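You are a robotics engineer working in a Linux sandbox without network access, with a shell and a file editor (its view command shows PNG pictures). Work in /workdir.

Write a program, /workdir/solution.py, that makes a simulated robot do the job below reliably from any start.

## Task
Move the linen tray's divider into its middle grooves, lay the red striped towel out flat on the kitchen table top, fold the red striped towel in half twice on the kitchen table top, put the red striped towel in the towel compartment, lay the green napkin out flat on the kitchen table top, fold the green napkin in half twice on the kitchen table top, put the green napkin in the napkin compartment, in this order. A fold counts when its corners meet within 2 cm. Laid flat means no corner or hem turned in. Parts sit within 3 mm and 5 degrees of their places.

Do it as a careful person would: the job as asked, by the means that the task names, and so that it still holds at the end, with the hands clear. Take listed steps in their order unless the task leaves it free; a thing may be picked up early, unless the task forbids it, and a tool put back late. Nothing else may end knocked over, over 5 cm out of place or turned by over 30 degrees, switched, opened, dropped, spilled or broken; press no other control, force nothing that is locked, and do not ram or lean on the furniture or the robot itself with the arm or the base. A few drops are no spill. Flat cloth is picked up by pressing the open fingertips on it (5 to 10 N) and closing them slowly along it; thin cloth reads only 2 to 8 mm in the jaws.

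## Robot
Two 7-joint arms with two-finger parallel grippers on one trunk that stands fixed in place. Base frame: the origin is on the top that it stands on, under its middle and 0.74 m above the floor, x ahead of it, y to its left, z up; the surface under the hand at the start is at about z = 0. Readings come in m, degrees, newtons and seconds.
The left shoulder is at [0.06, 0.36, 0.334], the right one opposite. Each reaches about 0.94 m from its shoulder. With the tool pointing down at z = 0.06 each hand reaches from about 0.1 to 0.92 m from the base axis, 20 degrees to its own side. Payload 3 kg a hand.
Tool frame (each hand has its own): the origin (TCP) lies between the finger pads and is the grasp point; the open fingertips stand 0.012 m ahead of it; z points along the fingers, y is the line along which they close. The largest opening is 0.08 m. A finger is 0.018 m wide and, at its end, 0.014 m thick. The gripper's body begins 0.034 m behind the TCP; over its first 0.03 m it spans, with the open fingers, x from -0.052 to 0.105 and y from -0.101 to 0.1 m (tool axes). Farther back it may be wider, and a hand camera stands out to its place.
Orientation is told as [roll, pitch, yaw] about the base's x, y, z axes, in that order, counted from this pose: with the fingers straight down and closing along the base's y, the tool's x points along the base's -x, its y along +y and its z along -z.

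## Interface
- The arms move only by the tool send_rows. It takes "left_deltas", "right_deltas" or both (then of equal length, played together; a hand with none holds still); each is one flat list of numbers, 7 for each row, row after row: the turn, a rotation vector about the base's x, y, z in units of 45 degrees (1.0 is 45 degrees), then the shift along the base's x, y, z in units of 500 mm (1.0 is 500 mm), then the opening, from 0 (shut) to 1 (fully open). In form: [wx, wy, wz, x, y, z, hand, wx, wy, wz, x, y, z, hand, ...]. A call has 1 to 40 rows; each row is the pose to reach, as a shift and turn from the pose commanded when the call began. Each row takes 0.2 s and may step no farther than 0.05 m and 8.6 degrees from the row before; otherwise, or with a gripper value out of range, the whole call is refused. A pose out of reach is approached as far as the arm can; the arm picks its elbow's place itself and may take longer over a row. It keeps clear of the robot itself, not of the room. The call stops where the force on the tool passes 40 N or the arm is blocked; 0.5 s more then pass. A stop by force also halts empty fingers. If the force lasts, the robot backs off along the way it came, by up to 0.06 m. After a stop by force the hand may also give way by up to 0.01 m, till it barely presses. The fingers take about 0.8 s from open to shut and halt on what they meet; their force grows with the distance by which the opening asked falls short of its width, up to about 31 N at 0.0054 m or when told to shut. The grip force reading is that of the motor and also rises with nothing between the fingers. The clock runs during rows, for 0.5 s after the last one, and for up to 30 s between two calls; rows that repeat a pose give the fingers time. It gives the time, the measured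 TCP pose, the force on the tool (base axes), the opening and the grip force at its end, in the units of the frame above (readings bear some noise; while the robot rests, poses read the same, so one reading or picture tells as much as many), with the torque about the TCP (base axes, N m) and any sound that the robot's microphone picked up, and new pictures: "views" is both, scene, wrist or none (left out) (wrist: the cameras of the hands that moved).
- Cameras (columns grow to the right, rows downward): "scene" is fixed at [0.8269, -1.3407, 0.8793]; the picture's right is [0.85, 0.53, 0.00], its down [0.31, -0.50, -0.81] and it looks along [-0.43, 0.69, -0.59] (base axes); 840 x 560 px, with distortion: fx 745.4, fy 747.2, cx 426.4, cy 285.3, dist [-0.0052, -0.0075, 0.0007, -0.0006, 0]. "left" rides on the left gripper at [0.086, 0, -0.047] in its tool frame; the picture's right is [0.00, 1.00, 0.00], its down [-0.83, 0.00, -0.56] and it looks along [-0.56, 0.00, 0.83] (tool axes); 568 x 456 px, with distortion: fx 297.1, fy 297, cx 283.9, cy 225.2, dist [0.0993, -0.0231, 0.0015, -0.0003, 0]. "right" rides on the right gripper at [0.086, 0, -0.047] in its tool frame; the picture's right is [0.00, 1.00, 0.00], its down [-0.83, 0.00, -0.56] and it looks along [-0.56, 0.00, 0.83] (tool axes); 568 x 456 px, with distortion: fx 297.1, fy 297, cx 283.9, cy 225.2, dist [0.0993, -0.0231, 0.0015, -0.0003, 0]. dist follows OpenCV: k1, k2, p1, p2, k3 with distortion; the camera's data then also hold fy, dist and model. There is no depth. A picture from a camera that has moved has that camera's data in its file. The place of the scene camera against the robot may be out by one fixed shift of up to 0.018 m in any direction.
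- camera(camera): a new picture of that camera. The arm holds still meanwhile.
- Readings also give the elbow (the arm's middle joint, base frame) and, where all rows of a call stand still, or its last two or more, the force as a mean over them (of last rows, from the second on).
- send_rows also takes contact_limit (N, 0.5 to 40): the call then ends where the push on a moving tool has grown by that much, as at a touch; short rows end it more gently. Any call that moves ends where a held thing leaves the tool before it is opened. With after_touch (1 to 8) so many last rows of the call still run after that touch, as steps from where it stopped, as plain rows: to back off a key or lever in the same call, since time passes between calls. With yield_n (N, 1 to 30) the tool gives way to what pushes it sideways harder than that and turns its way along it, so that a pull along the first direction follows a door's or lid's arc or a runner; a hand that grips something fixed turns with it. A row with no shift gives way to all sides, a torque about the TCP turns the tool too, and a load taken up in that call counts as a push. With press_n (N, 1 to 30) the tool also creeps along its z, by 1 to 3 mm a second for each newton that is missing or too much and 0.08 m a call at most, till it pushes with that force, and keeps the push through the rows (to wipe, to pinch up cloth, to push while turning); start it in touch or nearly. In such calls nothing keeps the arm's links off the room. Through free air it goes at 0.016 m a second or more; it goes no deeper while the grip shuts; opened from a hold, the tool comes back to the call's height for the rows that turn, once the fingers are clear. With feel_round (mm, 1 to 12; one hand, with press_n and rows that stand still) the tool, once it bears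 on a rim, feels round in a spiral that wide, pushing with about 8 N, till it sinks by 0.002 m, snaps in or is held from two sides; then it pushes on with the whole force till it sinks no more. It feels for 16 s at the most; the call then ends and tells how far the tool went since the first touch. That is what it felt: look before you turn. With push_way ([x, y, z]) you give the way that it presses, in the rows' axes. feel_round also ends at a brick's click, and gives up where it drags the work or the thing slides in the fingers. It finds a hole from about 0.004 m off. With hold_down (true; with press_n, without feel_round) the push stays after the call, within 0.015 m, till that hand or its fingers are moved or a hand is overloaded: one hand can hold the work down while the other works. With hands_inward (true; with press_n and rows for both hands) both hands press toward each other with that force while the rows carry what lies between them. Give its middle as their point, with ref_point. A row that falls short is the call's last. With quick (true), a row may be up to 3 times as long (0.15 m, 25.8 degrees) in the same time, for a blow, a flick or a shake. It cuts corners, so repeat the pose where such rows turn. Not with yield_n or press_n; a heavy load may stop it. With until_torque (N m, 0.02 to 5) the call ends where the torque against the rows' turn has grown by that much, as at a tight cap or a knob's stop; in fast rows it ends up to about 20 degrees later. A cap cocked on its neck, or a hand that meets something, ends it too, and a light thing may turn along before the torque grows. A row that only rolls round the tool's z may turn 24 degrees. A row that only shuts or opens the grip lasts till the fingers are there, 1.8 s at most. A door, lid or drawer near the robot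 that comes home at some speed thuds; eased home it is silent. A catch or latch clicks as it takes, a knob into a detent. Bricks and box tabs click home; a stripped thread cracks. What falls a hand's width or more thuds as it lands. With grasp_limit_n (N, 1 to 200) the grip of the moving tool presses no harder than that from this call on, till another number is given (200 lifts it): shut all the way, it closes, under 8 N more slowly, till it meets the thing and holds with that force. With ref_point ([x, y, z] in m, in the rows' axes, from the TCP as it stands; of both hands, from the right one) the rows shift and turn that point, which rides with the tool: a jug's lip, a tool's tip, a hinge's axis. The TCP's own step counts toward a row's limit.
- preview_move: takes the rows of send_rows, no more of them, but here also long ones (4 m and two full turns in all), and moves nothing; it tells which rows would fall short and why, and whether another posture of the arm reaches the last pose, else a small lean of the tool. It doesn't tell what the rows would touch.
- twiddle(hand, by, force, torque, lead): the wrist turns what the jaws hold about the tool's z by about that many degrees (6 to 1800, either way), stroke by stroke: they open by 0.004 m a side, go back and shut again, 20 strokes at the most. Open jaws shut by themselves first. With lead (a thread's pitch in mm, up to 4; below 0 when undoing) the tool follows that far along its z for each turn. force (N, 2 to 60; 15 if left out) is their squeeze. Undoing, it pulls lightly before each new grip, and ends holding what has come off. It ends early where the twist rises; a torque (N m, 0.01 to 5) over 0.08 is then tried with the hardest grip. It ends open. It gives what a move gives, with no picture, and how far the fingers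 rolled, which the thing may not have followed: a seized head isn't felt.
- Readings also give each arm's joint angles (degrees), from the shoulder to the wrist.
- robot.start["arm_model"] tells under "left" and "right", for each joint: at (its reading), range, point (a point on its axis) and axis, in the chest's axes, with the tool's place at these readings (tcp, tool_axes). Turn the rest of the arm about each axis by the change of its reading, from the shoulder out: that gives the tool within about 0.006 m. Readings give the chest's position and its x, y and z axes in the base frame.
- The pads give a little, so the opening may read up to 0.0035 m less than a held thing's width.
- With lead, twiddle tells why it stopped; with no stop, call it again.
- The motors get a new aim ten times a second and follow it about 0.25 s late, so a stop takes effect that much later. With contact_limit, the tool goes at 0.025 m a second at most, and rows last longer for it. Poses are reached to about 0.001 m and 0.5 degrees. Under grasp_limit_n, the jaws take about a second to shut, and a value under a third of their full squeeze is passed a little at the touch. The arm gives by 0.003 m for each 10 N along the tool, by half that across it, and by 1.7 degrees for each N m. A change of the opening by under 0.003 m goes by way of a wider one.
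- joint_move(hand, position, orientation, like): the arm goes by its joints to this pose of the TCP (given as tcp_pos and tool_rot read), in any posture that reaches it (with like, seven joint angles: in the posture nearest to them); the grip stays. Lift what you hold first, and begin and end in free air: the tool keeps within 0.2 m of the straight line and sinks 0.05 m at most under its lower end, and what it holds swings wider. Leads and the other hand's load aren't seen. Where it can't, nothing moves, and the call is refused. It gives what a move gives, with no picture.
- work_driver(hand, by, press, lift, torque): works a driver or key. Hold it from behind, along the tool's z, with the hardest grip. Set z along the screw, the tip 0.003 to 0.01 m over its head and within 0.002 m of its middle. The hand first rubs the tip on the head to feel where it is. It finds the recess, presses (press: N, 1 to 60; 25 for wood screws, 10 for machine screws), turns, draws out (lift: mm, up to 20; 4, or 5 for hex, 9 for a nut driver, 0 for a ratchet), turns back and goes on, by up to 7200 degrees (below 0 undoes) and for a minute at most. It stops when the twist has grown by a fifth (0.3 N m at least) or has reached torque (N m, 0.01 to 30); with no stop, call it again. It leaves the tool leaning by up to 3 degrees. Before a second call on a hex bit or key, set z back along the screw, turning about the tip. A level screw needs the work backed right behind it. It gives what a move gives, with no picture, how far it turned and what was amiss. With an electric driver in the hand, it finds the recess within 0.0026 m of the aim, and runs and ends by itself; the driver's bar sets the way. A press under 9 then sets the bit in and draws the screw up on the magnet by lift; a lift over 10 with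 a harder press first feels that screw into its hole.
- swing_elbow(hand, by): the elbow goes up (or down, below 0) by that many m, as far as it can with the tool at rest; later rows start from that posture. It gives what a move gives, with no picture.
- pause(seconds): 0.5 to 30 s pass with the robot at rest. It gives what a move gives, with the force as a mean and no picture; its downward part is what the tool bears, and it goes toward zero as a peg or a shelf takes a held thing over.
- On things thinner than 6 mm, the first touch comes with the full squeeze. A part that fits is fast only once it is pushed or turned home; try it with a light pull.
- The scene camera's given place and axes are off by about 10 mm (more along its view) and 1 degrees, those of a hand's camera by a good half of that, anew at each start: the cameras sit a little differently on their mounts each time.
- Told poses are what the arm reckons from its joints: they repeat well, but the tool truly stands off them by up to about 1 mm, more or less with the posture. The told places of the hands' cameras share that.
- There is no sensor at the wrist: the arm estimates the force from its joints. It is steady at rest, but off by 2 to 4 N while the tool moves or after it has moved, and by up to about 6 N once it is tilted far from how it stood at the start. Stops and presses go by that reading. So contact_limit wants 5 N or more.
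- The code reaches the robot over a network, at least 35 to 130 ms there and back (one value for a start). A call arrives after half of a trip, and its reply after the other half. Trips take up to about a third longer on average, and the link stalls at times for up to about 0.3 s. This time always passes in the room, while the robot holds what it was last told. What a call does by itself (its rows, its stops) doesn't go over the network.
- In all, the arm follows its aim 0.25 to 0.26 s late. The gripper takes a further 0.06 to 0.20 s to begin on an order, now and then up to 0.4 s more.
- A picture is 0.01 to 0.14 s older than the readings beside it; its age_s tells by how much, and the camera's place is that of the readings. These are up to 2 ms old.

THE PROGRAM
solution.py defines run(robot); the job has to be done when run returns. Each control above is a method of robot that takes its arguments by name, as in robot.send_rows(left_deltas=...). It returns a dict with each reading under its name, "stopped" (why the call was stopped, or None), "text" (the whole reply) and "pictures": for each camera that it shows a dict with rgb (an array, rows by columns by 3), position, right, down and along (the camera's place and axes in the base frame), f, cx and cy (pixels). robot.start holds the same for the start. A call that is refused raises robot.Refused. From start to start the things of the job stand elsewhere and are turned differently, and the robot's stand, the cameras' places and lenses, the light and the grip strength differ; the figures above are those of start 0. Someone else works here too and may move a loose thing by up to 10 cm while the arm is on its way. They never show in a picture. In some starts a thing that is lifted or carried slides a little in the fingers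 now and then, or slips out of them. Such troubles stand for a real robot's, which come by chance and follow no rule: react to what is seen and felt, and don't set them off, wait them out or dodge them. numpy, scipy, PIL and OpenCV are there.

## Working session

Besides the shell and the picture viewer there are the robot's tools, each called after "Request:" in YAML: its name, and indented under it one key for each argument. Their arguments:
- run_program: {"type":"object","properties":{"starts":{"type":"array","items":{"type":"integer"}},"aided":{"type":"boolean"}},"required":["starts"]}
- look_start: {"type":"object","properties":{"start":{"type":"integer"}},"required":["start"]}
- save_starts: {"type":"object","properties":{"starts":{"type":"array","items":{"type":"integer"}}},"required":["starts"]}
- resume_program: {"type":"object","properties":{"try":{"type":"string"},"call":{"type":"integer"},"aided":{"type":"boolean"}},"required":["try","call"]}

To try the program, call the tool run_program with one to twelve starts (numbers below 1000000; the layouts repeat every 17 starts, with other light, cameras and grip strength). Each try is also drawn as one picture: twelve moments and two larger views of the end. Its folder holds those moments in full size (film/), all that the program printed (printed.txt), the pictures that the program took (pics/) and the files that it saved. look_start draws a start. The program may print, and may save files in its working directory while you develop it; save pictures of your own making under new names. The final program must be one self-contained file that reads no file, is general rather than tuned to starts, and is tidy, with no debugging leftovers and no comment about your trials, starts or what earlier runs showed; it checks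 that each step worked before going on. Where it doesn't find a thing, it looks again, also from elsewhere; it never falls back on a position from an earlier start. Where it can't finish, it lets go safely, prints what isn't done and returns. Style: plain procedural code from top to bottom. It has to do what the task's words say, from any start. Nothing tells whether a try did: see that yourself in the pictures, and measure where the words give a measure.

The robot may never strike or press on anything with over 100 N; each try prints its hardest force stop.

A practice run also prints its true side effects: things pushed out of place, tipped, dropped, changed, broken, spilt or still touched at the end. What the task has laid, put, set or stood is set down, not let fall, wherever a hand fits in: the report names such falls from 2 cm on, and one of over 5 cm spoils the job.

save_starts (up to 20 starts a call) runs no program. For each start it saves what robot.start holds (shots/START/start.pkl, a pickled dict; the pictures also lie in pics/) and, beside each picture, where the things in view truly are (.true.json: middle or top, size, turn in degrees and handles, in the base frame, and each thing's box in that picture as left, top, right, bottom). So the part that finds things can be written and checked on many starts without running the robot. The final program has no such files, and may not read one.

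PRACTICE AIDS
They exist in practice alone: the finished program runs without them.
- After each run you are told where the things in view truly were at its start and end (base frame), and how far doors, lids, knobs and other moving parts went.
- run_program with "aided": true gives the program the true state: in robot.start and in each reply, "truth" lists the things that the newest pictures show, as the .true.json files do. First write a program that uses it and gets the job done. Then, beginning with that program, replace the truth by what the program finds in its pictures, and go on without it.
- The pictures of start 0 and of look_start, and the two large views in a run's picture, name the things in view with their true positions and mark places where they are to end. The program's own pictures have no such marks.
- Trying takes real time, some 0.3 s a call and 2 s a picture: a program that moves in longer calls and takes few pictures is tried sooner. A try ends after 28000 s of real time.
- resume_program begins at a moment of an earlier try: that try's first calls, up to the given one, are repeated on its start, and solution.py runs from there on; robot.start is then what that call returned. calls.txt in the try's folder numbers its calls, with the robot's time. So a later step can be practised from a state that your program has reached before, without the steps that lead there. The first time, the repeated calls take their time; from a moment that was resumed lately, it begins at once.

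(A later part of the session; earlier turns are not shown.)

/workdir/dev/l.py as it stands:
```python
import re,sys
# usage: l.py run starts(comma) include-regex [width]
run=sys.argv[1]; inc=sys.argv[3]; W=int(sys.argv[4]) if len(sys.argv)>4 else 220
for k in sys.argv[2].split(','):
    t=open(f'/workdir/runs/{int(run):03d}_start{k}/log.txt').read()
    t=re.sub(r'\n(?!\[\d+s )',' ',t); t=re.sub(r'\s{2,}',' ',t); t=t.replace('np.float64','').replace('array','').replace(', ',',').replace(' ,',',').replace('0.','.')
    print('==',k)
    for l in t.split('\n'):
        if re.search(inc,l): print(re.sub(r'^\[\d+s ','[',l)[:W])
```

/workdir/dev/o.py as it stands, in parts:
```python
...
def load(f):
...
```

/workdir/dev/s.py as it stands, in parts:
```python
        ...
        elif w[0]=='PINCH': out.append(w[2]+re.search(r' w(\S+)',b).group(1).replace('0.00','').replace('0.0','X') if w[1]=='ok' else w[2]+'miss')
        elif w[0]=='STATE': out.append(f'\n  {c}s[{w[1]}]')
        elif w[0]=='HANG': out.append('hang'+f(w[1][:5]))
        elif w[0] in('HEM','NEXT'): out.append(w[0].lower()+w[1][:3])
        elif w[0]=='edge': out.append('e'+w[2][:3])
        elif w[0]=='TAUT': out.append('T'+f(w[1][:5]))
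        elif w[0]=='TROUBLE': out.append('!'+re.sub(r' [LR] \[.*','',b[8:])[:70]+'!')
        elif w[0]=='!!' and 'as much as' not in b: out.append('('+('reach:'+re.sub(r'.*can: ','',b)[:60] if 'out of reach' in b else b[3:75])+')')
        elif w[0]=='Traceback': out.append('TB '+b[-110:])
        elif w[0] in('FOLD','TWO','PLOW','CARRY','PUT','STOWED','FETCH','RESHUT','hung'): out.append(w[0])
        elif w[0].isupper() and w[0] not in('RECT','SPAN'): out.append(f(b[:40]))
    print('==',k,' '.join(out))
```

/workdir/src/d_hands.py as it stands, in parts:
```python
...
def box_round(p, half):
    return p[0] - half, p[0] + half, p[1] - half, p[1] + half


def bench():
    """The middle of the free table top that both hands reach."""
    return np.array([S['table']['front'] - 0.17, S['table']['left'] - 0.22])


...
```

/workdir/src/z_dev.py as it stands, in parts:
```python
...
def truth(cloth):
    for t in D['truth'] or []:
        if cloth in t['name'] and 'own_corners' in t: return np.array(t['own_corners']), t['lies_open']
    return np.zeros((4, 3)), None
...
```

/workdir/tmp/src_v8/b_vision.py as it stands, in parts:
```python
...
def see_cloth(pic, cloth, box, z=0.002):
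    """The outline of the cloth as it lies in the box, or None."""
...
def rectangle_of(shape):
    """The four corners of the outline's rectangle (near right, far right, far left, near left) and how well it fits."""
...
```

Request:
run_program:
  starts: [0,1,2,3,4,5,6,7,8,9,10,11]
  aided: true

```text
start 0: the program ran to its end; ended at 642 s after 250 calls; force stops 1, the hardest at 40 N; side effects: none; picture: runs/014_start0/film.png
truly, at the start (base frame, m): tray divider middle [0.243, -0.097, 0.045], turned 90.0 degrees; red striped towel middle [0.242, -0.696, 0.016], its own corners [[0.243, -0.768, 0.003], [0.321, -0.677, 0.001], [0.282, -0.594, 0.01], [0.106, -0.653, 0.002]], 27% lying open; towel compartment top [0.457, -0.097, 0.006], turned 90.0 degrees; green napkin middle [0.517, -0.743, 0.021], its own corners [[0.494, -0.744, 0.001], [0.532, -0.615, 0.001], [0.465, -0.693, 0.001], [0.52, -0.891, 0.002]], 24% lying open; napkin compartment top [0.249, -0.097, 0.006], turned 90.0 degrees; linen tray middle [0.353, -0.097, 0.028], turned 90.0 degrees
truly, at the end (base frame, m): tray divider middle [0.243, -0.097, 0.045], turned 90.0 degrees; red striped towel middle [0.448, 0.3, 0.001], its own corners [[0.599, 0.079, 0.001], [0.287, 0.098, 0.011], [0.303, 0.517, 0.002], [0.609, 0.475, 0.005]], 97% lying open; towel compartment top [0.457, -0.097, 0.006], turned 90.0 degrees; green napkin middle [0.517, -0.743, 0.021], its own corners [[0.494, -0.744, 0.001], [0.532, -0.615, 0.001], [0.465, -0.693, 0.001], [0.52, -0.891, 0.002]], 24% lying open; napkin compartment top [0.249, -0.097, 0.006], turned 90.0 degrees; linen tray middle [0.353, -0.097, 0.028], turned 90.0 degrees

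start 1: the program ran to its end; ended at 679 s after 306 calls; force stops 0; side effects: none; picture: runs/014_start1/film.png
truly, at the start (base frame, m): tray divider middle [0.243, -0.097, 0.045], turned 90.0 degrees; red striped towel middle [0.225, -0.643, 0.02], its own corners [[0.232, -0.697, 0.001], [0.302, -0.623, 0.001], [0.263, -0.549, 0.004], [0.102, -0.661, 0.001]], 26% lying open; towel compartment top [0.457, -0.097, 0.006], turned 90.0 degrees; green napkin middle [0.451, -0.733, 0.02], its own corners [[0.429, -0.718, 0.001], [0.467, -0.613, 0.001], [0.404, -0.693, 0.011], [0.468, -0.877, 0.001]], 18% lying open; napkin compartment top [0.249, -0.097, 0.006], turned 90.0 degrees; linen tray middle [0.353, -0.097, 0.028], turned 90.0 degrees
truly, at the end (base frame, m): tray divider middle [0.243, -0.097, 0.045], turned 90.0 degrees; red striped towel middle [0.225, -0.643, 0.02], its own corners [[0.232, -0.697, 0.001], [0.302, -0.623, 0.001], [0.263, -0.549, 0.004], [0.102, -0.661, 0.001]], 26% lying open; towel compartment top [0.457, -0.097, 0.006], turned 90.0 degrees; green napkin middle [0.364, 0.308, 0.006], its own corners [[0.302, 0.198, 0.02], [0.327, 0.429, 0.001], [0.25, 0.202, 0.001], [0.545, 0.225, 0.019]], 43% lying open; napkin compartment top [0.249, -0.097, 0.006], turned 90.0 degrees; linen tray middle [0.353, -0.097, 0.028], turned 90.0 degrees

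start 2: the program ran to its end; ended at 681 s after 337 calls; force stops 3, the hardest at 40 N; side effects: none; picture: runs/014_start2/film.png
truly, at the start (base frame, m): tray divider middle [0.243, -0.097, 0.045], turned 90.0 degrees; red striped towel middle [0.224, -0.733, 0.021], its own corners [[0.272, -0.824, 0.003], [0.265, -0.71, 0.002], [0.262, -0.61, 0.001], [0.102, -0.802, 0.001]], 27% lying open; kitchen table top top [0.198, -0.182, 0.0], turned 90.0 degrees; towel compartment top [0.457, -0.097, 0.006], turned 90.0 degrees; green napkin middle [0.517, -0.711, 0.022], its own corners [[0.496, -0.722, 0.003], [0.533, -0.599, 0.001], [0.48, -0.676, 0.001], [0.491, -0.859, 0.002]], 24% lying open; napkin compartment top [0.249, -0.097, 0.006], turned 90.0 degrees; linen tray middle [0.353, -0.097, 0.028], turned 90.0 degrees
truly, at the end (base frame, m): tray divider middle [0.243, -0.097, 0.045], turned 90.0 degrees; red striped towel middle [0.438, 0.328, 0.001], its own corners [[0.587, 0.45, 0.003], [0.283, 0.452, 0.022], [0.288, 0.118, 0.003], [0.586, 0.132, 0.02]], 88% lying open; towel compartment top [0.457, -0.097, 0.006], turned 90.0 degrees; green napkin middle [0.517, -0.711, 0.022], its own corners [[0.496, -0.722, 0.003], [0.533, -0.599, 0.001], [0.48, -0.676, 0.001], [0.491, -0.859, 0.002]], 24% lying open; linen tray middle [0.353, -0.097, 0.028], turned 90.0 degrees

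start 3: the program ran to its end; ended at 641 s after 327 calls; force stops 1, the hardest at 40 N; side effects: none; picture: runs/014_start3/film.png
truly, at the start (base frame, m): tray divider middle [0.243, -0.097, 0.045], turned 90.0 degrees; red striped towel middle [0.198, -0.708, 0.018], its own corners [[0.206, -0.763, 0.001], [0.273, -0.662, 0.001], [0.196, -0.601, 0.001], [0.033, -0.769, 0.002]], 30% lying open; towel compartment top [0.457, -0.097, 0.006], turned 90.0 degrees; green napkin middle [0.507, -0.746, 0.018], its own corners [[0.48, -0.727, 0.001], [0.501, -0.607, 0.001], [0.464, -0.699, 0.024], [0.555, -0.888, 0.003]], 21% lying open; napkin compartment top [0.249, -0.097, 0.006], turned 90.0 degrees; linen tray middle [0.353, -0.097, 0.028], turned 90.0 degrees
truly, at the end (base frame, m): tray divider middle [0.243, -0.097, 0.045], turned 90.0 degrees; red striped towel middle [0.198, -0.708, 0.018], its own corners [[0.206, -0.763, 0.001], [0.273, -0.662, 0.001], [0.196, -0.601, 0.001], [0.033, -0.769, 0.002]], 30% lying open; towel compartment top [0.457, -0.097, 0.006], turned 90.0 degrees; green napkin middle [0.439, 0.328, 0.001], its own corners [[0.598, 0.491, 0.002], [0.307, 0.457, 0.001], [0.278, 0.164, 0.007], [0.596, 0.177, 0.001]], 98% lying open; napkin compartment top [0.249, -0.097, 0.006], turned 90.0 degrees; linen tray middle [0.353, -0.097, 0.028], turned 90.0 degrees

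start 4: the program ran to its end; ended at 686 s after 329 calls; force stops 4, the hardest at 40 N; side effects: red towel is still touched; picture: runs/014_start4/film.png
truly, at the start (base frame, m): tray divider middle [0.243, -0.097, 0.045], turned 90.0 degrees; red striped towel middle [0.161, -0.679, 0.021], its own corners [[0.186, -0.796, 0.011], [0.218, -0.662, 0.001], [0.224, -0.55, 0.001], [0.007, -0.657, 0.001]], 27% lying open; towel compartment top [0.457, -0.097, 0.006], turned 90.0 degrees; green napkin middle [0.46, -0.648, 0.025], its own corners [[0.423, -0.663, 0.001], [0.419, -0.552, 0.001], [0.415, -0.633, 0.049], [0.516, -0.65, 0.001]], 17% lying open; napkin compartment top [0.249, -0.097, 0.006], turned 90.0 degrees; linen tray middle [0.353, -0.097, 0.028], turned 90.0 degrees
truly, at the end (base frame, m): tray divider middle [0.243, -0.097, 0.045], turned 90.0 degrees; red striped towel middle [0.372, 0.306, 0.017], its own corners [[0.483, 0.113, 0.049], [0.241, 0.132, 0.006], [0.368, 0.479, 0.058], [0.351, 0.414, 0.055]], 55% lying open; towel compartment top [0.457, -0.097, 0.006], turned 90.0 degrees; green napkin middle [0.46, -0.648, 0.025], its own corners [[0.423, -0.663, 0.001], [0.419, -0.552, 0.001], [0.417, -0.633, 0.049], [0.516, -0.65, 0.001]], 17% lying open; napkin compartment top [0.249, -0.097, 0.006], turned 90.0 degrees; linen tray middle [0.353, -0.097, 0.028], turned 90.0 degrees

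start 5: the program ran to its end; ended at 640 s after 260 calls; force stops 0; side effects: none; picture: runs/014_start5/film.png
truly, at the start (base frame, m): tray divider middle [0.243, -0.097, 0.045], turned 90.0 degrees; red striped towel middle [0.226, -0.686, 0.02], its own corners [[0.218, -0.763, 0.001], [0.294, -0.673, 0.002], [0.276, -0.601, 0.001], [0.064, -0.698, 0.001]], 28% lying open; green napkin middle [0.497, -0.721, 0.023], its own corners [[0.471, -0.701, 0.001], [0.52, -0.604, 0.001], [0.446, -0.659, 0.001], [0.486, -0.852, 0.001]], 20% lying open; linen tray middle [0.353, -0.097, 0.028], turned 90.0 degrees
truly, at the end (base frame, m): tray divider middle [0.243, -0.097, 0.045], turned 90.0 degrees; red striped towel middle [0.226, -0.686, 0.02], its own corners [[0.218, -0.763, 0.001], [0.294, -0.673, 0.002], [0.276, -0.601, 0.001], [0.064, -0.698, 0.001]], 28% lying open; towel compartment top [0.457, -0.097, 0.006], turned 90.0 degrees; green napkin middle [0.441, 0.335, 0.001], its own corners [[0.599, 0.503, 0.001], [0.604, 0.18, 0.002], [0.292, 0.168, 0.002], [0.285, 0.472, 0.016]], 98% lying open; napkin compartment top [0.249, -0.097, 0.006], turned 90.0 degrees; linen tray middle [0.353, -0.097, 0.028], turned 90.0 degrees

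start 6: the program ran to its end; ended at 666 s after 334 calls; force stops 0; side effects: none; picture: runs/014_start6/film.png
truly, at the start (base frame, m): tray divider middle [0.243, -0.097, 0.045], turned 90.0 degrees; red striped towel middle [0.222, -0.716, 0.016], its own corners [[0.248, -0.799, 0.001], [0.307, -0.679, 0.001], [0.227, -0.609, 0.007], [0.049, -0.738, 0.003]], 30% lying open; towel compartment top [0.457, -0.097, 0.006], turned 90.0 degrees; green napkin middle [0.451, -0.733, 0.02], its own corners [[0.429, -0.718, 0.001], [0.467, -0.613, 0.001], [0.404, -0.693, 0.011], [0.468, -0.877, 0.001]], 18% lying open; napkin compartment top [0.249, -0.097, 0.006], turned 90.0 degrees; linen tray middle [0.353, -0.097, 0.028], turned 90.0 degrees
truly, at the end (base frame, m): tray divider middle [0.243, -0.097, 0.045], turned 90.0 degrees; red striped towel middle [0.367, 0.256, 0.007], its own corners [[0.314, 0.514, 0.008], [0.431, 0.238, 0.01], [0.548, 0.075, 0.001], [0.324, 0.111, 0.017]], 38% lying open; towel compartment top [0.457, -0.097, 0.006], turned 90.0 degrees; green napkin middle [0.451, -0.733, 0.02], its own corners [[0.429, -0.718, 0.001], [0.467, -0.613, 0.001], [0.404, -0.693, 0.011], [0.468, -0.877, 0.001]], 18% lying open; napkin compartment top [0.249, -0.097, 0.006], turned 90.0 degrees; linen tray middle [0.353, -0.097, 0.028], turned 90.0 degrees

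start 7: the program ran to its end; ended at 686 s after 355 calls; force stops 0; side effects: none; picture: runs/014_start7/film.png
truly, at the start (base frame, m): tray divider middle [0.243, -0.097, 0.045], turned 90.0 degrees; red striped towel middle [0.181, -0.701, 0.018], its own corners [[0.2, -0.785, 0.004], [0.24, -0.661, 0.001], [0.173, -0.59, 0.003], [0.014, -0.75, 0.001]], 30% lying open; towel compartment top [0.457, -0.097, 0.006], turned 90.0 degrees; green napkin middle [0.481, -0.708, 0.024], its own corners [[0.439, -0.716, 0.001], [0.438, -0.601, 0.001], [0.449, -0.694, 0.057], [0.508, -0.817, 0.001]], 17% lying open; napkin compartment top [0.249, -0.097, 0.006], turned 90.0 degrees; linen tray middle [0.353, -0.097, 0.028], turned 90.0 degrees
truly, at the end (base frame, m): tray divider middle [0.353, -0.096, 0.045], turned 90.0 degrees; red striped towel middle [0.508, 0.24, 0.011], its own corners [[0.466, 0.14, 0.007], [0.475, 0.115, 0.003], [0.431, 0.151, 0.007], [0.433, 0.153, 0.005]], 25% lying open; towel compartment top [0.457, -0.097, 0.006], turned 90.0 degrees; green napkin middle [0.229, -0.058, 0.011], its own corners [[0.266, -0.136, 0.007], [0.319, -0.125, 0.009], [0.315, -0.13, 0.008], [0.301, -0.119, 0.011]], 25% lying open; napkin compartment top [0.249, -0.097, 0.006], turned 90.0 degrees; linen tray middle [0.353, -0.097, 0.028], turned 90.0 degrees

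start 8: the program ran to its end; ended at 657 s after 318 calls; force stops 0; side effects: none; picture: runs/014_start8/film.png
truly, at the start (base frame, m): tray divider middle [0.243, -0.097, 0.045], turned 90.0 degrees; red striped towel middle [0.178, -0.674, 0.016], its own corners [[0.197, -0.75, 0.001], [0.277, -0.643, 0.001], [0.192, -0.558, 0.015], [0.015, -0.692, 0.001]], 32% lying open; towel compartment top [0.457, -0.097, 0.006], turned 90.0 degrees; green napkin middle [0.502, -0.695, 0.024], its own corners [[0.468, -0.682, 0.001], [0.519, -0.575, 0.001], [0.452, -0.665, 0.035], [0.508, -0.843, 0.001]], 19% lying open; napkin compartment top [0.249, -0.097, 0.006], turned 90.0 degrees; linen tray middle [0.353, -0.097, 0.028], turned 90.0 degrees
truly, at the end (base frame, m): tray divider middle [0.243, -0.097, 0.045], turned 90.0 degrees; red striped towel middle [0.398, 0.325, 0.006], its own corners [[0.433, 0.077, 0.001], [0.4, 0.182, 0.001], [0.313, 0.427, 0.001], [0.59, 0.46, 0.001]], 66% lying open; towel compartment top [0.457, -0.097, 0.006], turned 90.0 degrees; green napkin middle [0.502, -0.695, 0.024], its own corners [[0.468, -0.682, 0.001], [0.519, -0.575, 0.001], [0.452, -0.665, 0.035], [0.508, -0.843, 0.001]], 19% lying open; napkin compartment top [0.249, -0.097, 0.006], turned 90.0 degrees; linen tray middle [0.353, -0.097, 0.028], turned 90.0 degrees

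start 9: the program ran to its end; ended at 687 s after 348 calls; force stops 5, the hardest at 40 N; side effects: green napkin is still touched; picture: runs/014_start9/film.png
truly, at the start (base frame, m): tray divider middle [0.243, -0.097, 0.045], turned 90.0 degrees; red striped towel middle [0.22, -0.716, 0.021], its own corners [[0.228, -0.819, 0.008], [0.294, -0.709, 0.002], [0.269, -0.61, 0.006], [0.09, -0.738, 0.001]], 26% lying open; towel compartment top [0.457, -0.097, 0.006], turned 90.0 degrees; green napkin middle [0.486, -0.739, 0.02], its own corners [[0.449, -0.729, 0.001], [0.48, -0.606, 0.001], [0.431, -0.697, 0.022], [0.529, -0.884, 0.001]], 18% lying open; napkin compartment top [0.249, -0.097, 0.006], turned 90.0 degrees; linen tray middle [0.353, -0.097, 0.028], turned 90.0 degrees
truly, at the end (base frame, m): tray divider middle [0.243, -0.097, 0.045], turned 90.0 degrees; red striped towel middle [0.22, -0.716, 0.021], its own corners [[0.228, -0.819, 0.008], [0.294, -0.709, 0.002], [0.269, -0.61, 0.006], [0.09, -0.738, 0.001]], 26% lying open; towel compartment top [0.457, -0.097, 0.006], turned 90.0 degrees; green napkin middle [0.443, 0.369, 0.263], its own corners [[0.446, 0.194, 0.349], [0.441, 0.513, 0.323], [0.499, 0.521, 0.168], [0.435, 0.258, 0.111]], 11% lying open; napkin compartment top [0.249, -0.097, 0.006], turned 90.0 degrees

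start 10: the program ran to its end; ended at 655 s after 340 calls; force stops 8, the hardest at 40 N; side effects: red towel is still touched; picture: runs/014_start10/film.png
truly, at the start (base frame, m): tray divider middle [0.243, -0.097, 0.045], turned 90.0 degrees; red striped towel middle [0.195, -0.642, 0.02], its own corners [[0.23, -0.735, 0.008], [0.247, -0.613, 0.001], [0.199, -0.528, 0.002], [0.029, -0.683, 0.002]], 30% lying open; towel compartment top [0.457, -0.097, 0.006], turned 90.0 degrees; green napkin middle [0.489, -0.682, 0.028], its own corners [[0.454, -0.665, 0.001], [0.514, -0.572, 0.001], [0.465, -0.617, 0.025], [0.543, -0.79, 0.006]], 17% lying open; napkin compartment top [0.249, -0.097, 0.006], turned 90.0 degrees; linen tray middle [0.353, -0.097, 0.028], turned 90.0 degrees
truly, at the end (base frame, m): tray divider middle [0.243, -0.097, 0.045], turned 90.0 degrees; red striped towel middle [0.436, 0.263, 0.003], its own corners [[0.604, 0.202, 0.001], [0.31, 0.173, 0.001], [0.27, 0.172, 0.006], [0.569, 0.169, 0.001]], 48% lying open; towel compartment top [0.457, -0.097, 0.006], turned 90.0 degrees; green napkin middle [0.489, -0.682, 0.028], its own corners [[0.454, -0.665, 0.001], [0.514, -0.572, 0.001], [0.465, -0.617, 0.025], [0.543, -0.79, 0.006]], 17% lying open; napkin compartment top [0.249, -0.097, 0.006], turned 90.0 degrees; linen tray middle [0.353, -0.097, 0.028], turned 90.0 degrees

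start 11: the program ran to its end; ended at 670 s after 340 calls; force stops 1, the hardest at 40 N; side effects: none; picture: runs/014_start11/film.png
truly, at the start (base frame, m): tray divider middle [0.243, -0.097, 0.045], turned 90.0 degrees; red striped towel middle [0.253, -0.695, 0.019], its own corners [[0.273, -0.785, 0.011], [0.331, -0.656, 0.001], [0.264, -0.584, 0.001], [0.13, -0.721, 0.015]], 28% lying open; towel compartment top [0.457, -0.097, 0.006], turned 90.0 degrees; green napkin middle [0.451, -0.733, 0.02], its own corners [[0.429, -0.718, 0.001], [0.467, -0.613, 0.001], [0.404, -0.693, 0.011], [0.468, -0.877, 0.001]], 18% lying open; napkin compartment top [0.249, -0.097, 0.006], turned 90.0 degrees; linen tray middle [0.353, -0.097, 0.028], turned 90.0 degrees
truly, at the end (base frame, m): tray divider middle [0.243, -0.097, 0.045], turned 90.0 degrees; red striped towel middle [0.253, -0.695, 0.019], its own corners [[0.273, -0.785, 0.011], [0.331, -0.656, 0.001], [0.264, -0.584, 0.001], [0.13, -0.721, 0.015]], 28% lying open; towel compartment top [0.457, -0.097, 0.006], turned 90.0 degrees; green napkin middle [0.503, 0.341, -0.003], its own corners [[0.627, 0.18, -0.048], [0.378, 0.2, 0.025], [0.348, 0.502, 0.006], [0.627, 0.485, -0.032]], 81% lying open; napkin compartment top [0.249, -0.097, 0.006], turned 90.0 degrees; linen tray middle [0.353, -0.097, 0.028], turned 90.0 degrees
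```

```bash
cd /workdir/dev && python3 - <<'E'
t=open('s.py').read()
t=t.replace("""out.append(f'\\n  {c}s[{w[1]}]')""","""out.append(f'\\n  {c}s[{w[1][0]} {w[-1]}]')""")
t=t.replace("""elif w[0] in('HEM','NEXT'): out.append(w[0].lower()+w[1][:3])""","""elif w[0] in('HEM','NEXT'): out.append(w[0].lower()+w[1][:3]+({'True':'far','False':'near'}.get(w[2],'') if w[0]=='HEM' else ''))""")
t=t.replace("""elif w[0]=='edge': out.append('e'+w[2][:3])""","""elif w[0]=='edge' and w[1]=='spot': out.append('e'+w[2][:3])""")
t=t.replace("""b[3:75])+')')""","""'40N' if 'at 40 N' in b else b[3:75])+')')""")
t=t.replace("'RESHUT','hung')","'RESHUT','hung','OUT','SLID')").replace("out.append(w[0])\n        elif w[0].isupper","out.append(w[0] if w[0]!='RESHUT' else '*')\n        elif w[0].isupper").replace("'TB '+b[-110:]","'TB '+b[-50:]")
open('s.py','w').write(t)
E
python3 s.py 14 0,2,4,6,8,10,1,3,5,7,9,11 | cut -c1-300
```

```text
== 0 lane: 0,cloth: towel,drop: 0.019,sym: False,beyond: 0.018,first: 0,plow: [0.04,5],both: Tr
  
  28s[N 0.27] e0.4 Rmiss 
  44s[N 0.29] e1.7 * R43 hang.404 e0.4 (40N) L22 hang.455 e0.5 * R33 T.448 next2.6 * R25 T.350 hung 
  212s[N 0.87] hem1.9far R25 LX147 T.369 OUT 
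  249s[N 0.8] SLID 
  266s[0 0.97] (stopped in row 25 (left hand): the arm was blocked (arm near the other a) !stopped in row 25 (left hand): the arm was blocked (arm near the other! 
  279s[0 0.97] (stopped in row 25 (left hand): the arm was blocked (arm near the other a) !stopped in row 25 (left hand): the arm was blocked (arm near the other! 
  293s[0 0.97] (stopped in row 25 (left hand): the arm was blocked (arm near the other a) !stopped in row 25 (left hand): the arm was blocked (arm near the other! 
  306s[0 0.97] (stopped in row 25 (left hand): the arm was blocked (arm near the other a) !stopped in row 25 (left hand): the arm was blocked (arm near the other! 
  318s[0 0.97] (stopped in row 25 (left hand): the arm was blocked (arm near the other a) !stopped in row 25 (left hand): the arm was blocked (arm near the other! 
  331s[0 0.97] (stopped in row 25 (left hand): the arm was blocked (arm near the other a) !stopped in row 25 (left hand): the arm was blocked (arm near the other! 
  344s[0 0.97] (stopped in row 25 (left hand): the arm was blocked (arm near the other a) !stopped in row 25 (left hand): the arm was blocked (arm near the other! 
  357s[0 0.97] (stopped in row 25 (left hand): the arm was blocked (arm near the other a) !stopped in row 25 (left hand): the arm was blocked (arm near the other! 
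  369s[0 0.97] (stopped in row 25 (left hand): the arm was blocked (arm near the other a) !stopped in row 25 (left hand): the arm was blocked (arm near the other! 
  382s[0 0.97] (stopped in row 25 (left hand): the arm was blocked (arm near the other a) !stopped in row 25 (left hand): the arm was blocked (arm near the other! 
  394s[0 0.97] (stopped in row 25 (left hand): the arm was blocked (arm near the other a) !stopped in row 25 (left hand): the arm was blocked (arm near the other! 
  407s[0 0.97] (stopped in row 25 (left hand): the arm was blocked (arm near the other a) !stopped in row 25 (left hand): the arm was blocked (arm near the other! 
  421s[0 0.97] (stopped in row 25 (left hand): the arm was blocked (arm near the other a) !stopped in row 25 (left hand): the arm was blocked (arm near the other! 
  434s[0 0.97] (stopped in row 25 (left hand): the arm was blocked (arm near the other a) !stopped in row 25 (left hand): the arm was blocked (arm near the other! 
  447s[0 0.97] (stopped in row 25 (left hand): the arm was blocked (arm near the other a) !stopped in row 25 (left hand): the arm was blocked (arm near the other! 
  459s[0 0.97] (stopped in row 24 (left hand): the arm was blocked (arm near the other a) !stopped in row 24 (left hand): the arm was blocked (arm near the other! 
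  472s[0 0.97] (stopped in row 25 (left hand): the arm was blocked (arm near the other a) !stopped in row 25 (left hand): the arm was blocked (arm near the other! 
  484s[0 0.97] (stopped in row 25 (left hand): the arm was blocked (arm near the other a) !stopped in row 25 (left hand): the arm was blocked (arm near the other! 
  497s[0 0.97] (stopped in row 24 (left hand): the arm was blocked (arm near the other a) !stopped in row 24 (left hand): the arm was blocked (arm near the other! 
  509s[0 0.97] (stopped in row 25 (left hand): the arm was blocked (arm near the other a) !stopped in row 25 (left hand): the arm was blocked (arm near the other! 
  522s[0 0.97] (stopped in row 25 (left hand): the arm was blocked (arm near the other a) !stopped in row 25 (left hand): the arm was blocked (arm near the other! 
  534s[0 0.97] (stopped in row 25 (left hand): the arm was blocked (arm near the other a) !stopped in row 25 (left hand): the arm was blocked (arm near the other! 
  547s[0 0.97] (stopped in row 25 (left hand): the arm was blocked (arm near the other a) !stopped in row 25 (left hand): the arm was blocked (arm near the other! 
  560s[0 0.97] (stopped in row 24 (left hand): the arm was blocked (arm near the other a) !stopped in row 24 (left hand): the arm was blocked (arm near the other! 
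  573s[0 0.97] (stopped in row 24 (left hand): the arm was blocked (arm near the other a) !stopped in row 24 (left hand): the arm was blocked (arm near the other! 
  586s[0 0.97] (stopped in row 25 (left hand): the arm was blocked (arm near the other a) !stopped in row 25 (left hand): the arm was blocked (arm near the other! 
  598s[0 0.97] (stopped in row 25 (left hand): the arm was blocked (arm near the other a) !stopped in row 25 (left hand): the arm was blocked (arm near the other! 
  611s[0 0.97] (stopped in row 25 (left hand): the arm was blocked (arm near the other a) !stopped in row 25 (left hand): the arm was blocked (arm near the other! 
  623s[0 0.97] (stopped in row 25 (left hand): the arm was blocked (arm near the other a) !stopped in row 25 (left hand): the arm was blocked (arm near the other! 
  636s[0 0.97] (stopped in row 25 (left hand): the arm was blocked (arm near the other a) !stopped in row 25 (left hand): the arm was blocked (arm near the other!
== 2 lane: 2,cloth: towel,drop: 0.05,sym: True,beyond: 0.005,first: 1,plow: [0.04,5],both: True
  
  25s[N 0.27] e0.5 R29 hang.364 e0.7 L25 hang.461 e0.4 R36 T.438 next1.0 R25 T.405 hung 
  170s[N 0.93] hem1.1far R25 L29 T.401 OUT 
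  206s[N 0.86] SLID 
  220s[0 1.0] R25 L25 FOLD FOLD (stopped in row 3 (left hand): the arm was blocked (arm near the other ar) !stopped in row 3 (left hand): the arm was blocked (arm near the other ! 
  257s[1 0.51] R4 TWO (40N) (40N) (40N) * Lmiss !a pinch missed! 
  298s[N 0.47] e0.3 L32 hang.331 e1.2 R61 hang.468 e0.3 L25 T.470 nextinf !no second corner of the towel could be taken! 
  412s[N 0.18] e0.2 R32 hang.260 e0.9 L32 hang.372 e1.3 R29 hang.487 e4.6 * L36 T.381 next2.9 R25 T.316 hung 
  588s[N 0.7] hem5.5far R25 * L61 T.304 OUT 
  630s[N 0.79] hem2.0near L54 * * R18 T.350 hung
== 4 lane: 4,cloth: towel,drop: 0.07,sym: False,beyond: 0.018,first: 2,plow: [0.05,7],both: Tru
  
  27s[N 0.27] e0.6 R2 hang.570 e1.1 L2 * T.464 next2.2 R27 T.370 hung 
  141s[N 0.54] SLID 
  157s[N 0.56] e0.6 * R2 hang.512 e0.3 L2 T.449 next0.6 R27 T.432 hung 
  266s[N 0.49] e0.3 R2 hang.550 e1.7 (stopped in row 8 (left hand): the held thing left the tool; the commande) L27 T.529 next1.8 R27 T.394 hung 
  378s[N 0.39] e0.3 R23 hang.554 e0.5 * L31 T.451 next5.6 * R23 T.300 hung 
  493s[N 0.87] hem5.8near (40N) L27 R2 T.342 hung 
  533s[N 0.81] LENIENT 0 (40N) (40N) (40N) Rmiss * L27 !a pinch missed! 
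  564s[N 0.77] hem8.6near e0.9 * R27 hang.453 e0.2 L27 hang.442 e1.4 R23 T.362 next0.5 R23 TB ^^^^^^^^^^^^^^^^^^^^^^ SystemError: dev clock cap 
== 6 lane: 6,cloth: towel,drop: 0.019,sym: True,beyond: 0.018,first: 0,plow: [0.05,7],both: Tru
  
  28s[N 0.3] e1.1 R25 hang.496 e1.0 L28 T.456 next0.6 R25 T.415 hung 
  138s[N 0.43] e0.5 R25 hang.478 e1.5 L31 T.472 next2.0 R25 T.364 hung 
  238s[N 0.88] SLID 
  251s[N 0.88] hem1.9far * R28 L22 T.406 OUT 
  297s[N 0.86] SLID 
  311s[0 1.0] R25 L25 FOLD FOLD 
  348s[1 0.5] R25 TWO R39 TWO L25 FOLD FOLD 
  399s[N 0.28] LENIENT 2 e0.6 * * L22 hang.447 e1.2 R31 hang.404 e0.2 L25 T.396 next1.3 * * R2 T.435 hung (reach:row 2 (row 2: the arm would meet the robot's body; short by ) 
  566s[N 0.55] e0.3 L2 hang.472 e1.4 R25 T.446 next2.9 R28 T.362 hung
== 8 lane: 8,cloth: towel,drop: 0.05,sym: False,beyond: 0.018,first: 1,plow: [0.05,7],both: Fal
  
  29s[N 0.32] e0.5 R28 hang.451 e0.6 Lmiss e6.0 L21 hang.476 e0.8 R28 T.516 next2.9 * R18 T.394 hung 
  198s[N 0.6] SLID 
  211s[N 0.62] hem10.far e0.3 R24 hang.507 e0.4 LX112 T.467 next0.5 * R24 T.410 hung 
  321s[N 0.66] SLID 
  337s[N 0.66] hem2.3far R24 L24 T.401 OUT 
  380s[N 0.83] SLID 
  396s[0 1.0] R24 L24 FOLD FOLD 
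  442s[1 0.51] R38 TWO * L21 FOLD FOLD 
  493s[N 0.29] LENIENT 2 e0.4 R24 hang.455 e1.0 * * L24 hang.440 e6.1 R35 T.298 next2.6 * R24 T.365 hung
== 10 lane: 10,cloth: towel,drop: 0.07,sym: True,beyond: 0.005,first: 2,plow: [0.04,5],both: Tru
  
  26s[N 0.3] e0.6 (40N) (40N) (40N) * R22 hang.515 e1.4 LX13 * T.426 next1.6 R26 T.434 hung 
  133s[N 0.67] SLID 
  148s[N 0.67] hem3.3far (40N) (40N) (40N) R26 L24 T.391 OUT 
  186s[N 0.88] SLID 
  201s[0 0.99] R26 L26 FOLD FOLD 
  236s[1 0.5] * R26 TWO RX152 TWO (40N) L2 FOLD FOLD 
  292s[N 0.34] e0.4 R2 hang.432 e1.8 L32 hang.448 e1.2 R28 T.381 nextinf !no second corner of the towel could be taken! 
  415s[N 0.22] e1.4 R36 hang.469 e0.3 (40N) L28 T.435 next2.4 R26 T.342 hung 
  535s[N 0.8] hem3.1far (stopped in row 8 (left hand): the held thing left the tool; the commande) R22 L32 T.345 OUT 
  575s[N 0.83] SLID 
  591s[N 0.94] LENIENT 0 R24 L26 FOLD FOLD 
  630s[N 0.5] LENIENT 1 * R24 TWO (reach:row 1 (row 1: the arm would meet the other arm; short by 0.0) (reach:row 1 (row 1: the arm would meet the other arm; short by 0.0) !out of reach!
== 1 lane: 1,cloth: napkin,drop: 0.019,sym: False,beyond: 0.018,first: 0,plow: [0.04,5],both: T
  
  25s[N 0.18] e0.2 R18 hang.468 e3.3 L23 hang.355 e6.0 * R25 T.371 next1.6 R23 T.267 T.271 hung 
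  182s[N 0.69] hem2.3far R23 L23 T.286 OUT 
  223s[N 0.77] SLID 
  239s[0 0.99] (stopped in row 24 (left hand): the arm was blocked (arm near the other a) !stopped in row 24 (left hand): the arm was blocked (arm near the other! 
  250s[0 0.99] R18 L21 FOLD FOLD 
  287s[1 0.49] R21 TWO * R23 TWO * R21 TWO * R3 TWO R23 TWO !the fingers do not get both layers! 
  388s[1 0.51] e0.3 R16 hang.454 e0.5 L23 hang.342 e1.3 * R21 hang.359 e1.6 L16 (stopped in row 3 (left hand): the held thing left the tool; the commande) T.298 T.472 !the cloth slipped out! 
  546s[N 0.2] e1.1 * * L37 * hang.366 e0.3 R21 T.324 next3.6 * R23 T.235 hung
== 3 lane: 3,cloth: napkin,drop: 0.05,sym: True,beyond: 0.005,first: 1,plow: [0.04,5],both: Tru
  
  25s[N 0.21] e0.4 * * R17 hang.422 e1.1 L22 T.439 next1.8 R31 T.262 T.266 hung 
  141s[N 0.48] e0.2 R2 hang.277 e1.0 (40N) L17 hang.428 e2.1 R2 T.324 next2.1 R22 T.248 hung 
  281s[N 0.67] hem3.6far (reach:row 16 (row 16: the arm would meet the other arm; short by 0) (reach:row 1 (row 1: the arm would meet the other arm; short by 0.0) !out of reach! 
  296s[N 0.67] hem3.6far (reach:row 16 (row 16: the arm would meet the other arm; short by 0) (reach:row 1 (row 1: the arm would meet the other arm; short by 0.0) !out of reach! 
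  310s[N 0.67] hem3.7far (reach:row 16 (row 16: the arm would meet the other arm; short by 0) (reach:row 1 (row 1: the arm would meet the other arm; short by 0.0) !out of reach! 
  324s[N 0.67] hem3.5far (reach:row 16 (row 16: the arm would meet the other arm; short by 0) (stopped in row 2 (left hand): the arm was blocked (arm near the other ar) !stopped in row 2 (left hand): the arm was blocked (arm near the other ! 
  338s[N 0.67] hem3.6far (reach:row 16 (row 16: the arm would meet the other arm; short by 0) (reach:row 1 (row 1: the arm would meet the other arm; short by 0.0) !out of reach! 
  351s[N 0.67] e0.2 R2 hang.486 e1.4 L25 T.344 next2.1 RX115 T.262 T.271 hung 
  463s[N 0.39] e0.9 (reach:row 12 (row 12: the arm would meet the other arm; short by 0) (reach:row 3 (row 3: the arm would meet the other arm; short by 0.0) !out of reach! 
  486s[N 0.39] e1.0 L22 hang.410 e0.5 R22 T.351 next0.7 R2 T.288 hung 
  587s[N 0.89] hem2.2far R2 L22 T.283 OUT 
  629s[N 0.8] SLID
== 5 lane: 5,cloth: napkin,drop: 0.07,sym: False,beyond: 0.018,first: 2,plow: [0.05,7],both: Tr
  
  26s[N 0.2] e0.2 * R16 hang.428 e0.4 L21 hang.435 e-0. R26 T.344 next0.8 R21 T.284 hung 
  167s[N 0.88] hem1.0far R21 L18 T.281 OUT 
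  210s[N 0.82] SLID 
  228s[N 1.0] hem3.2near * L23 R21 T.273 hung 
  273s[0 0.98] (stopped in row 24 (left hand): the arm was blocked (arm near the other a) !stopped in row 24 (left hand): the arm was blocked (arm near the other! 
  286s[0 0.98] (stopped in row 24 (left hand): the arm was blocked (arm near the other a) !stopped in row 24 (left hand): the arm was blocked (arm near the other! 
  300s[0 0.98] (stopped in row 24 (left hand): the arm was blocked (arm near the other a) !stopped in row 24 (left hand): the arm was blocked (arm near the other! 
  311s[0 0.98] (stopped in row 24 (left hand): the arm was blocked (arm near the other a) !stopped in row 24 (left hand): the arm was blocked (arm near the other! 
  324s[0 0.98] (stopped in row 23 (left hand): the arm was blocked (arm near the other a) !stopped in row 23 (left hand): the arm was blocked (arm near the other! 
  336s[0 0.98] (stopped in row 23 (left hand): the arm was blocked (arm near the other a) !stopped in row 23 (left hand): the arm was blocked (arm near the other! 
  348s[0 0.98] (stopped in row 23 (left hand): the arm was blocked (arm near the other a) !stopped in row 23 (left hand): the arm was blocked (arm near the other! 
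  361s[0 0.98] (stopped in row 23 (left hand): the arm was blocked (arm near the other a) !stopped in row 23 (left hand): the arm was blocked (arm near the other! 
  372s[0 0.98] (stopped in row 23 (left hand): the arm was blocked (arm near the other a) !stopped in row 23 (left hand): the arm was blocked (arm near the other! 
  384s[0 0.98] (stopped in row 23 (left hand): the arm was blocked (arm near the other a) !stopped in row 23 (left hand): the arm was blocked (arm near the other! 
  396s[0 0.98] (stopped in row 22 (left hand): the arm was blocked (arm near the other a) !stopped in row 22 (left hand): the arm was blocked (arm near the other! 
  408s[0 0.98] (stopped in row 23 (left hand): the arm was blocked (arm near the other a) !stopped in row 23 (left hand): the arm was blocked (arm near the other! 
  420s[0 0.98] (stopped in row 22 (left hand): the arm was blocked (arm near the other a) !stopped in row 22 (left hand): the arm was blocked (arm near the other! 
  432s[0 0.98] (stopped in row 22 (left hand): the arm was blocked (arm near the other a) !stopped in row 22 (left hand): the arm was blocked (arm near the other! 
  444s[0 0.98] (stopped in row 23 (left hand): the arm was blocked (arm near the other a) !stopped in row 23 (left hand): the arm was blocked (arm near the other! 
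  456s[0 0.98] (stopped in row 23 (left hand): the arm was blocked (arm near the other a) !stopped in row 23 (left hand): the arm was blocked (arm near the other! 
  468s[0 0.98] (stopped in row 23 (left hand): the arm was blocked (arm near the other a) !stopped in row 23 (left hand): the arm was blocked (arm near the other! 
  479s[0 0.98] (stopped in row 23 (left hand): the arm was blocked (arm near the other a) !stopped in row 23 (left hand): the arm was blocked (arm near the other! 
  491s[0 0.98] (stopped in row 22 (left hand): the arm was blocked (arm near the other a) !stopped in row 22 (left hand): the arm was blocked (arm near the other! 
  503s[0 0.98] (stopped in row 23 (left hand): the arm was blocked (arm near the other a) !stopped in row 23 (left hand): the arm was blocked (arm near the other! 
  515s[0 0.98] (stopped in row 22 (left hand): the arm was blocked (arm near the other a) !stopped in row 22 (left hand): the arm was blocked (arm near the other! 
  527s[0 0.98] (stopped in row 23 (left hand): the arm was blocked (arm near the other a) !stopped in row 23 (left hand): the arm was blocked (arm near the other! 
  538s[0 0.98] (stopped in row 23 (left hand): the arm was blocked (arm near the other a) !stopped in row 23 (left hand): the arm was blocked (arm near the other! 
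  550s[0 0.98] (stopped in row 22 (left hand): the arm was blocked (arm near the other a) !stopped in row 22 (left hand): the arm was blocked (arm near the other! 
  562s[0 0.98] (stopped in row 23 (left hand): the arm was blocked (arm near the other a) !stopped in row 23 (left hand): the arm was blocked (arm near the other! 
  574s[0 0.98] (stopped in row 23 (left hand): the arm was blocked (arm near the other a) !stopped in row 23 (left hand): the arm was blocked (arm near the other! 
  586s[0 0.98] (stopped in row 22 (left hand): the arm was blocked (arm near the other a) !stopped in row 22 (left hand): the arm was blocked (arm near the other! 
  598s[0 0.98] (stopped in row 22 (left hand): the arm was blocked (arm near the other a) !stopped in row 22 (left hand): the arm was blocked (arm near the other! 
  610s[0 0.98] (stopped in row 22 (left hand): the arm was blocked (arm near the other a) !stopped in row 22 (left hand): the arm was blocked (arm near the other! 
  622s[0 0.98] (stopped in row 22 (left hand): the arm was blocked (arm near the other a) !stopped in row 22 (left hand): the arm was blocked (arm near the other! 
  634s[0 0.98] (stopped in row 22 (left hand): the arm was blocked (arm near the other a) !stopped in row 22 (left hand): the arm was blocked (arm near the other!
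== 7 lane: 7,cloth: napkin,drop: 0.019,sym: True,beyond: 0.018,first: 0,plow: [0.05,7],both: Tr
  
  24s[N 0.17] e0.6 R25 hang.397 e0.4 L21 T.363 next1.1 RX115 T.277 hung 
  123s[N 0.85] hem1.1far R21 L21 T.288 OUT 
  164s[N 0.76] SLID 
  180s[0 0.99] R21 L21 FOLD FOLD 
  222s[1 0.49] R25 TWO R36 TWO L25 FOLD FOLD 
  276s[2 0.26] seat:yes R38 * L32 PLOW CARRY PUT STOWED 
  345s[N 0.3] e0.4 R32 hang.379 e0.4 L21 hang.477 e0.9 R32 T.435 next2.1 R25 T.354 hung 
  484s[N 0.84] hem2.4far R23 L27 T.370 OUT 
  520s[N 0.86] SLID 
  535s[N 0.96] LENIENT 0 R25 L23 FOLD FOLD 
  574s[1 0.51] * R21 TWO * R27 TWO * R29 TWO * R27 TWO RX124 TWO * L19 FOLD FOLD TB ^^^^^^^^^^^^^^^^^^^^^^ SystemError: dev clock cap 
== 9 lane: 9,cloth: napkin,drop: 0.05,sym: False,beyond: 0.018,first: 1,plow: [0.05,7],both: Fa
  
  25s[N 0.18] e0.7 * R19 hang.433 e1.5 LX115 hang.301 e0.3 R22 hang.378 e1.0 (40N) L26 T.374 next3.3 R22 T.233 hung 
  194s[N 0.6] hem3.9far * R22 * L46 T.207 OUT 
  248s[N 0.64] hem4.4near L22 (40N) Rmiss !a pinch missed! 
  276s[N 0.67] hem3.4near L24 R22 T.234 hung 
  323s[N 0.76] hem2.6far * R22 * L22 T.225 OUT 
  376s[N 0.71] SLID 
  392s[N 0.85] LENIENT 0 * R29 * L22 FOLD FOLD 
  447s[1 0.48] R5 TWO (40N) (40N) (40N) L31 FOLD FOLD 
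  490s[2 0.24] e0.4 * R26 hang.307 e0.6 * L24 hang.339 e1.5 * * R29 hang.324 e1.2 L24 hang.373 e0.0 R29 T.278 next1.6 R22 TB ^^^^^^^^^^^^^^^^^^^^^^ SystemError: dev clock cap 
== 11 lane: 11,cloth: napkin,drop: 0.07,sym: True,beyond: 0.005,first: 2,plow: [0.04,5],both: Tr
  
  24s[N 0.18] e0.2 * R2 hang.391 e1.8 L75 T.365 next2.2 RX116 T.305 hung 
  138s[N 0.76] hem0.9far RX122 L2 T.289 OUT 
  172s[N 0.83] SLID 
  187s[0 0.97] R2 L2 FOLD FOLD 
  228s[1 0.49] * R34 TWO (40N) * L17 FOLD FOLD 
  279s[N 0.27] LENIENT 2 e0.5 R31 hang.181 e0.3 L24 hang.292 e1.5 R24 hang.279 e3.3 L2 hang.327 e0.0 R2 T.267 nextinf !no second corner of the napkin could be taken! 
  458s[N 0.26] e0.6 (reach:row 3 (row 3: joint 1,3,7 at its end (1 is at the shoulder);) (reach:row 2 (row 2: joint 3,7 at its end (1 is at the shoulder); s) (reach:row 1 (row 1: joint 3,7 at its end (1 is at the shoulder); s) (reach:row 1 (row 1: joint 3,7 at its end (1 is at the shoulder); s) L14 
  633s[N 0.79] hem2.8far R2 * L2 T.267 OUT
```

```bash
cd /workdir/dev && python3 - <<'E'
t=open('s.py').read()
t=t.replace("""    print('==',k,' '.join(out))""","""    L=' '.join(out).split('\\n'); o2=[]; prev=None
    for l in L:
        key=re.sub(r'[\\d.]+','',l)
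        if key==prev and '!' in l: o2[-1]+='+'
        elif l.strip(): o2.append(l.replace('stopped in row','row').replace('the arm was blocked (arm near the other','BLOCKED').replace('the arm would meet','meet').replace('the held thing left the tool','LEFT TOOL'))
        prev=key
    print('==',k,'\\n'.join(o2))""")
open('s.py','w').write(t)
E
cat > f.py <<'E'
import o,sys,glob,numpy as np
from o import *
# fold quality table from the find pictures: f.py run
run=int(sys.argv[1]); lo=float(sys.argv[2]) if len(sys.argv)>2 else 0
for k in range(17):
    fs=sorted(glob.glob(f'/workdir/runs/{run:03d}_start{k}/s*.pkl')); prev=''
    for f in fs:
        tag=f.split('_')[-1][:-4]
        if tag=='find' and prev=='lefthung':
            d=load(f)
            for cloth in('towel','napkin'):
                c,op=truth(cloth)
                if op is None or c[:,1].min()<0.03: continue
                sh=see_cloth(d['pic'],cloth,box_round(bench(),0.33)); r=rectangle_of(sh)
                Dm=np.linalg.norm(c[:,None]-c[None],axis=2)*1000
                g=min([(max(Dm[0,1],Dm[2,3]),(Dm[0,1],Dm[2,3])),(max(Dm[0,3],Dm[1,2]),(Dm[0,3],Dm[1,2]))])[1] if op>0.4 else (Dm.max(),)
                print(k,f.split('/')[-1][:4],cloth[0],op,'gap',np.round(g).astype(int).tolist(),'LxD',round(r['length']*1000),round(r['depth']*1000),'miss',np.round(r['missing']*1000).astype(int).tolist(),'stray',round(r['stray']*1000),(c*1000).astype(int).tolist().__str__().replace(' ',''))
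        if tag!='hover': prev=f.split('_')[-2]+tag
E
python3 f.py 14; python3 l.py 14 0 '!!.*blocked' 420 | head -2;  python3 l.py 14 5 '!!.*blocked' 420 | head -2; python3 l.py 14 2 '!!.*blocked|FOLD' 420 | head -4; python3 l.py 14 3 '!!.*other arm' 450 | head -2;  python3 l.py 14 10 '!!.*other arm' 450 | head -2
```

```text
1 s033 n 0.49 gap [41, 15] LxD 158 325 miss [2, 7, 0, 7] stray 7 [[272,159,7],[589,171,16],[590,170,1],[282,198,1]]
2 s032 t 0.51 gap [14, 24] LxD 216 318 miss [2, 2, 0, 4] stray 6 [[592,159,1],[275,169,4],[274,193,1],[587,172,3]]
6 s041 t 0.5 gap [12, 52] LxD 218 319 miss [5, 6, 0, 1] stray 10 [[592,168,1],[299,209,1],[278,162,7],[591,164,12]]
6 s047 t 0.28 gap [53] LxD 221 173 miss [15, 4, 8, 1] stray 14 [[445,155,1],[439,177,1],[452,137,25],[486,154,11]]
7 s029 n 0.49 gap [36, 2] LxD 160 327 miss [1, 5, 1, 1] stray 6 [[276,163,18],[596,163,1],[594,163,1],[285,194,1]]
7 s035 n 0.26 gap [32] LxD 167 163 miss [7, 0, 3, 12] stray 10 [[458,121,20],[455,129,1],[451,128,2],[446,145,2]]
7 s070 t 0.51 gap [19, 33] LxD 215 323 miss [13, 3, 2, 1] stray 15 [[597,159,4],[281,164,4],[272,196,3],[581,169,1]]
8 s049 t 0.51 gap [14, 24] LxD 217 318 miss [3, 4, 0, 2] stray 7 [[594,160,1],[280,169,4],[279,193,1],[594,174,1]]
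8 s054 t 0.29 gap [66] LxD 222 181 miss [29, 10, 5, 6] stray 25 [[470,133,5],[456,133,8],[412,165,1],[461,145,2]]
9 s047 n 0.48 gap [47, 32] LxD 159 312 miss [12, 11, 1, 8] stray 11 [[294,164,1],[596,179,2],[582,150,2],[298,211,1]]
9 s052 n 0.24 gap [63] LxD 168 150 miss [11, 7, 5, 7] stray 8 [[433,140,6],[448,147,2],[460,126,1],[447,188,2]]
10 s033 t 0.5 gap [14, 23] LxD 216 321 miss [2, 14, 1, 3] stray 10 [[595,168,1],[277,188,1],[272,166,2],[583,161,1]]
10 s039 t 0.34 gap [231] LxD 273 220 miss [64, 19, 28, 52] stray 66 [[517,349,1],[348,310,1],[445,130,9],[432,158,13]]
10 s068 t 0.5 gap [54, 51] LxD 210 335 miss [27, 17, 4, 5] stray 23 [[605,200,1],[310,175,1],[260,185,6],[564,165,1]]
11 s029 n 0.49 gap [24, 13] LxD 160 325 miss [5, 4, 0, 3] stray 6 [[273,161,3],[595,160,2],[595,173,1],[284,182,2]]
11 s034 n 0.27 gap [34] LxD 174 163 miss [10, 5, 4, 18] stray 14 [[438,125,8],[432,152,1],[428,157,2],[439,158,14]]
== 0
[273.2 c134] !! stopped in row 25 (left hand): the arm was blocked (arm near the other arm); the commanded pose is now the mea [] R [.312,.281,.166] [0,0,0] F[1,-1,0] w.0499 g0 q[-80,-42,141,91,30,56,50] L [.587,.285,.257] [0,-1,-175] F[0,-2,0] w.0503 g0 q[-2,3,11,126,0,52,-167]
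== 5
[279.3 c140] !! stopped in row 24 (left hand): the arm was blocked (arm near the other arm); the commanded pose is now the mea [] R [.302,.318,.161] [0,0,3] F[0,0,0] w.0497 g0 q[-81,-48,142,82,31,60,51] L [.585,.338,.254] [0,-1,-175] F[-2,-1,2] w.0541 g0 q[11,2,-9,127,0,50,-173]
== 2
[24.6 c125] FOLD hung L [.579,.112,.249] [0,0,179] F[1,0,-1] w.0025 g38 q[11,10,14,118,-3,51,-152] R [.294,.11,.248] [24,0,0] F[0,-1,0] w.0025 g27 q[-45,11,107,144,3,17,56] [[.589,.113,.037],[.287,.1,.034],[.282,.137,.044],[.585,.114,.045]]
[244.7 c126] FOLD laid L [.582,.359,.02] [0,0,-179] F[0,0,2] w.0025 g38 q[-5,30,4,130,-6,18,-174] R [.295,.359,.02] [0,0,0] F[0,0,0] w.0025 g28 q[58,64,20,66,-23,52,82]
[25.8 c130] !! stopped in row 3 (left hand): the arm was blocked (arm near the other arm); the commanded pose is now the meas [] L [.592,.438,.17] [0,0,179] F[0,1,-1] w.0497 g0 q[-15,12,7,129,-2,38,-186] R [.294,.36,.117] [0,0,0] F[0,-1,1] w.0504 g0 q[52,57,30,69,-29,60,84]
== 3
[286.9 c140] !! out of reach ['left hand out of reach,approached as far as the arm can: row 16 (row 16: the arm would meet the other arm; short by .014 m and .0 degrees)'] R [.517,.227,.146] [0,0,71] F[-2,0,1] w.0501 g0 q[27,53,36,74,-32,62,-3] L [.578,.401,.229] [0,0,-109] F[0,-1,0] w.0504 g0 q[-163,-3,158,131,1,45,-114]
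== 10
[652.5 c338] !! out of reach ['right hand out of reach,approached as far as the arm can: row 1 (row 1: the arm would meet the other arm; short by .011 m and .0 degrees)'] R [.439,.18,.015] [0,-1,91] F[1,-1,21] w.058 g0 q[50,46,4,100,-4,32,-33]
```

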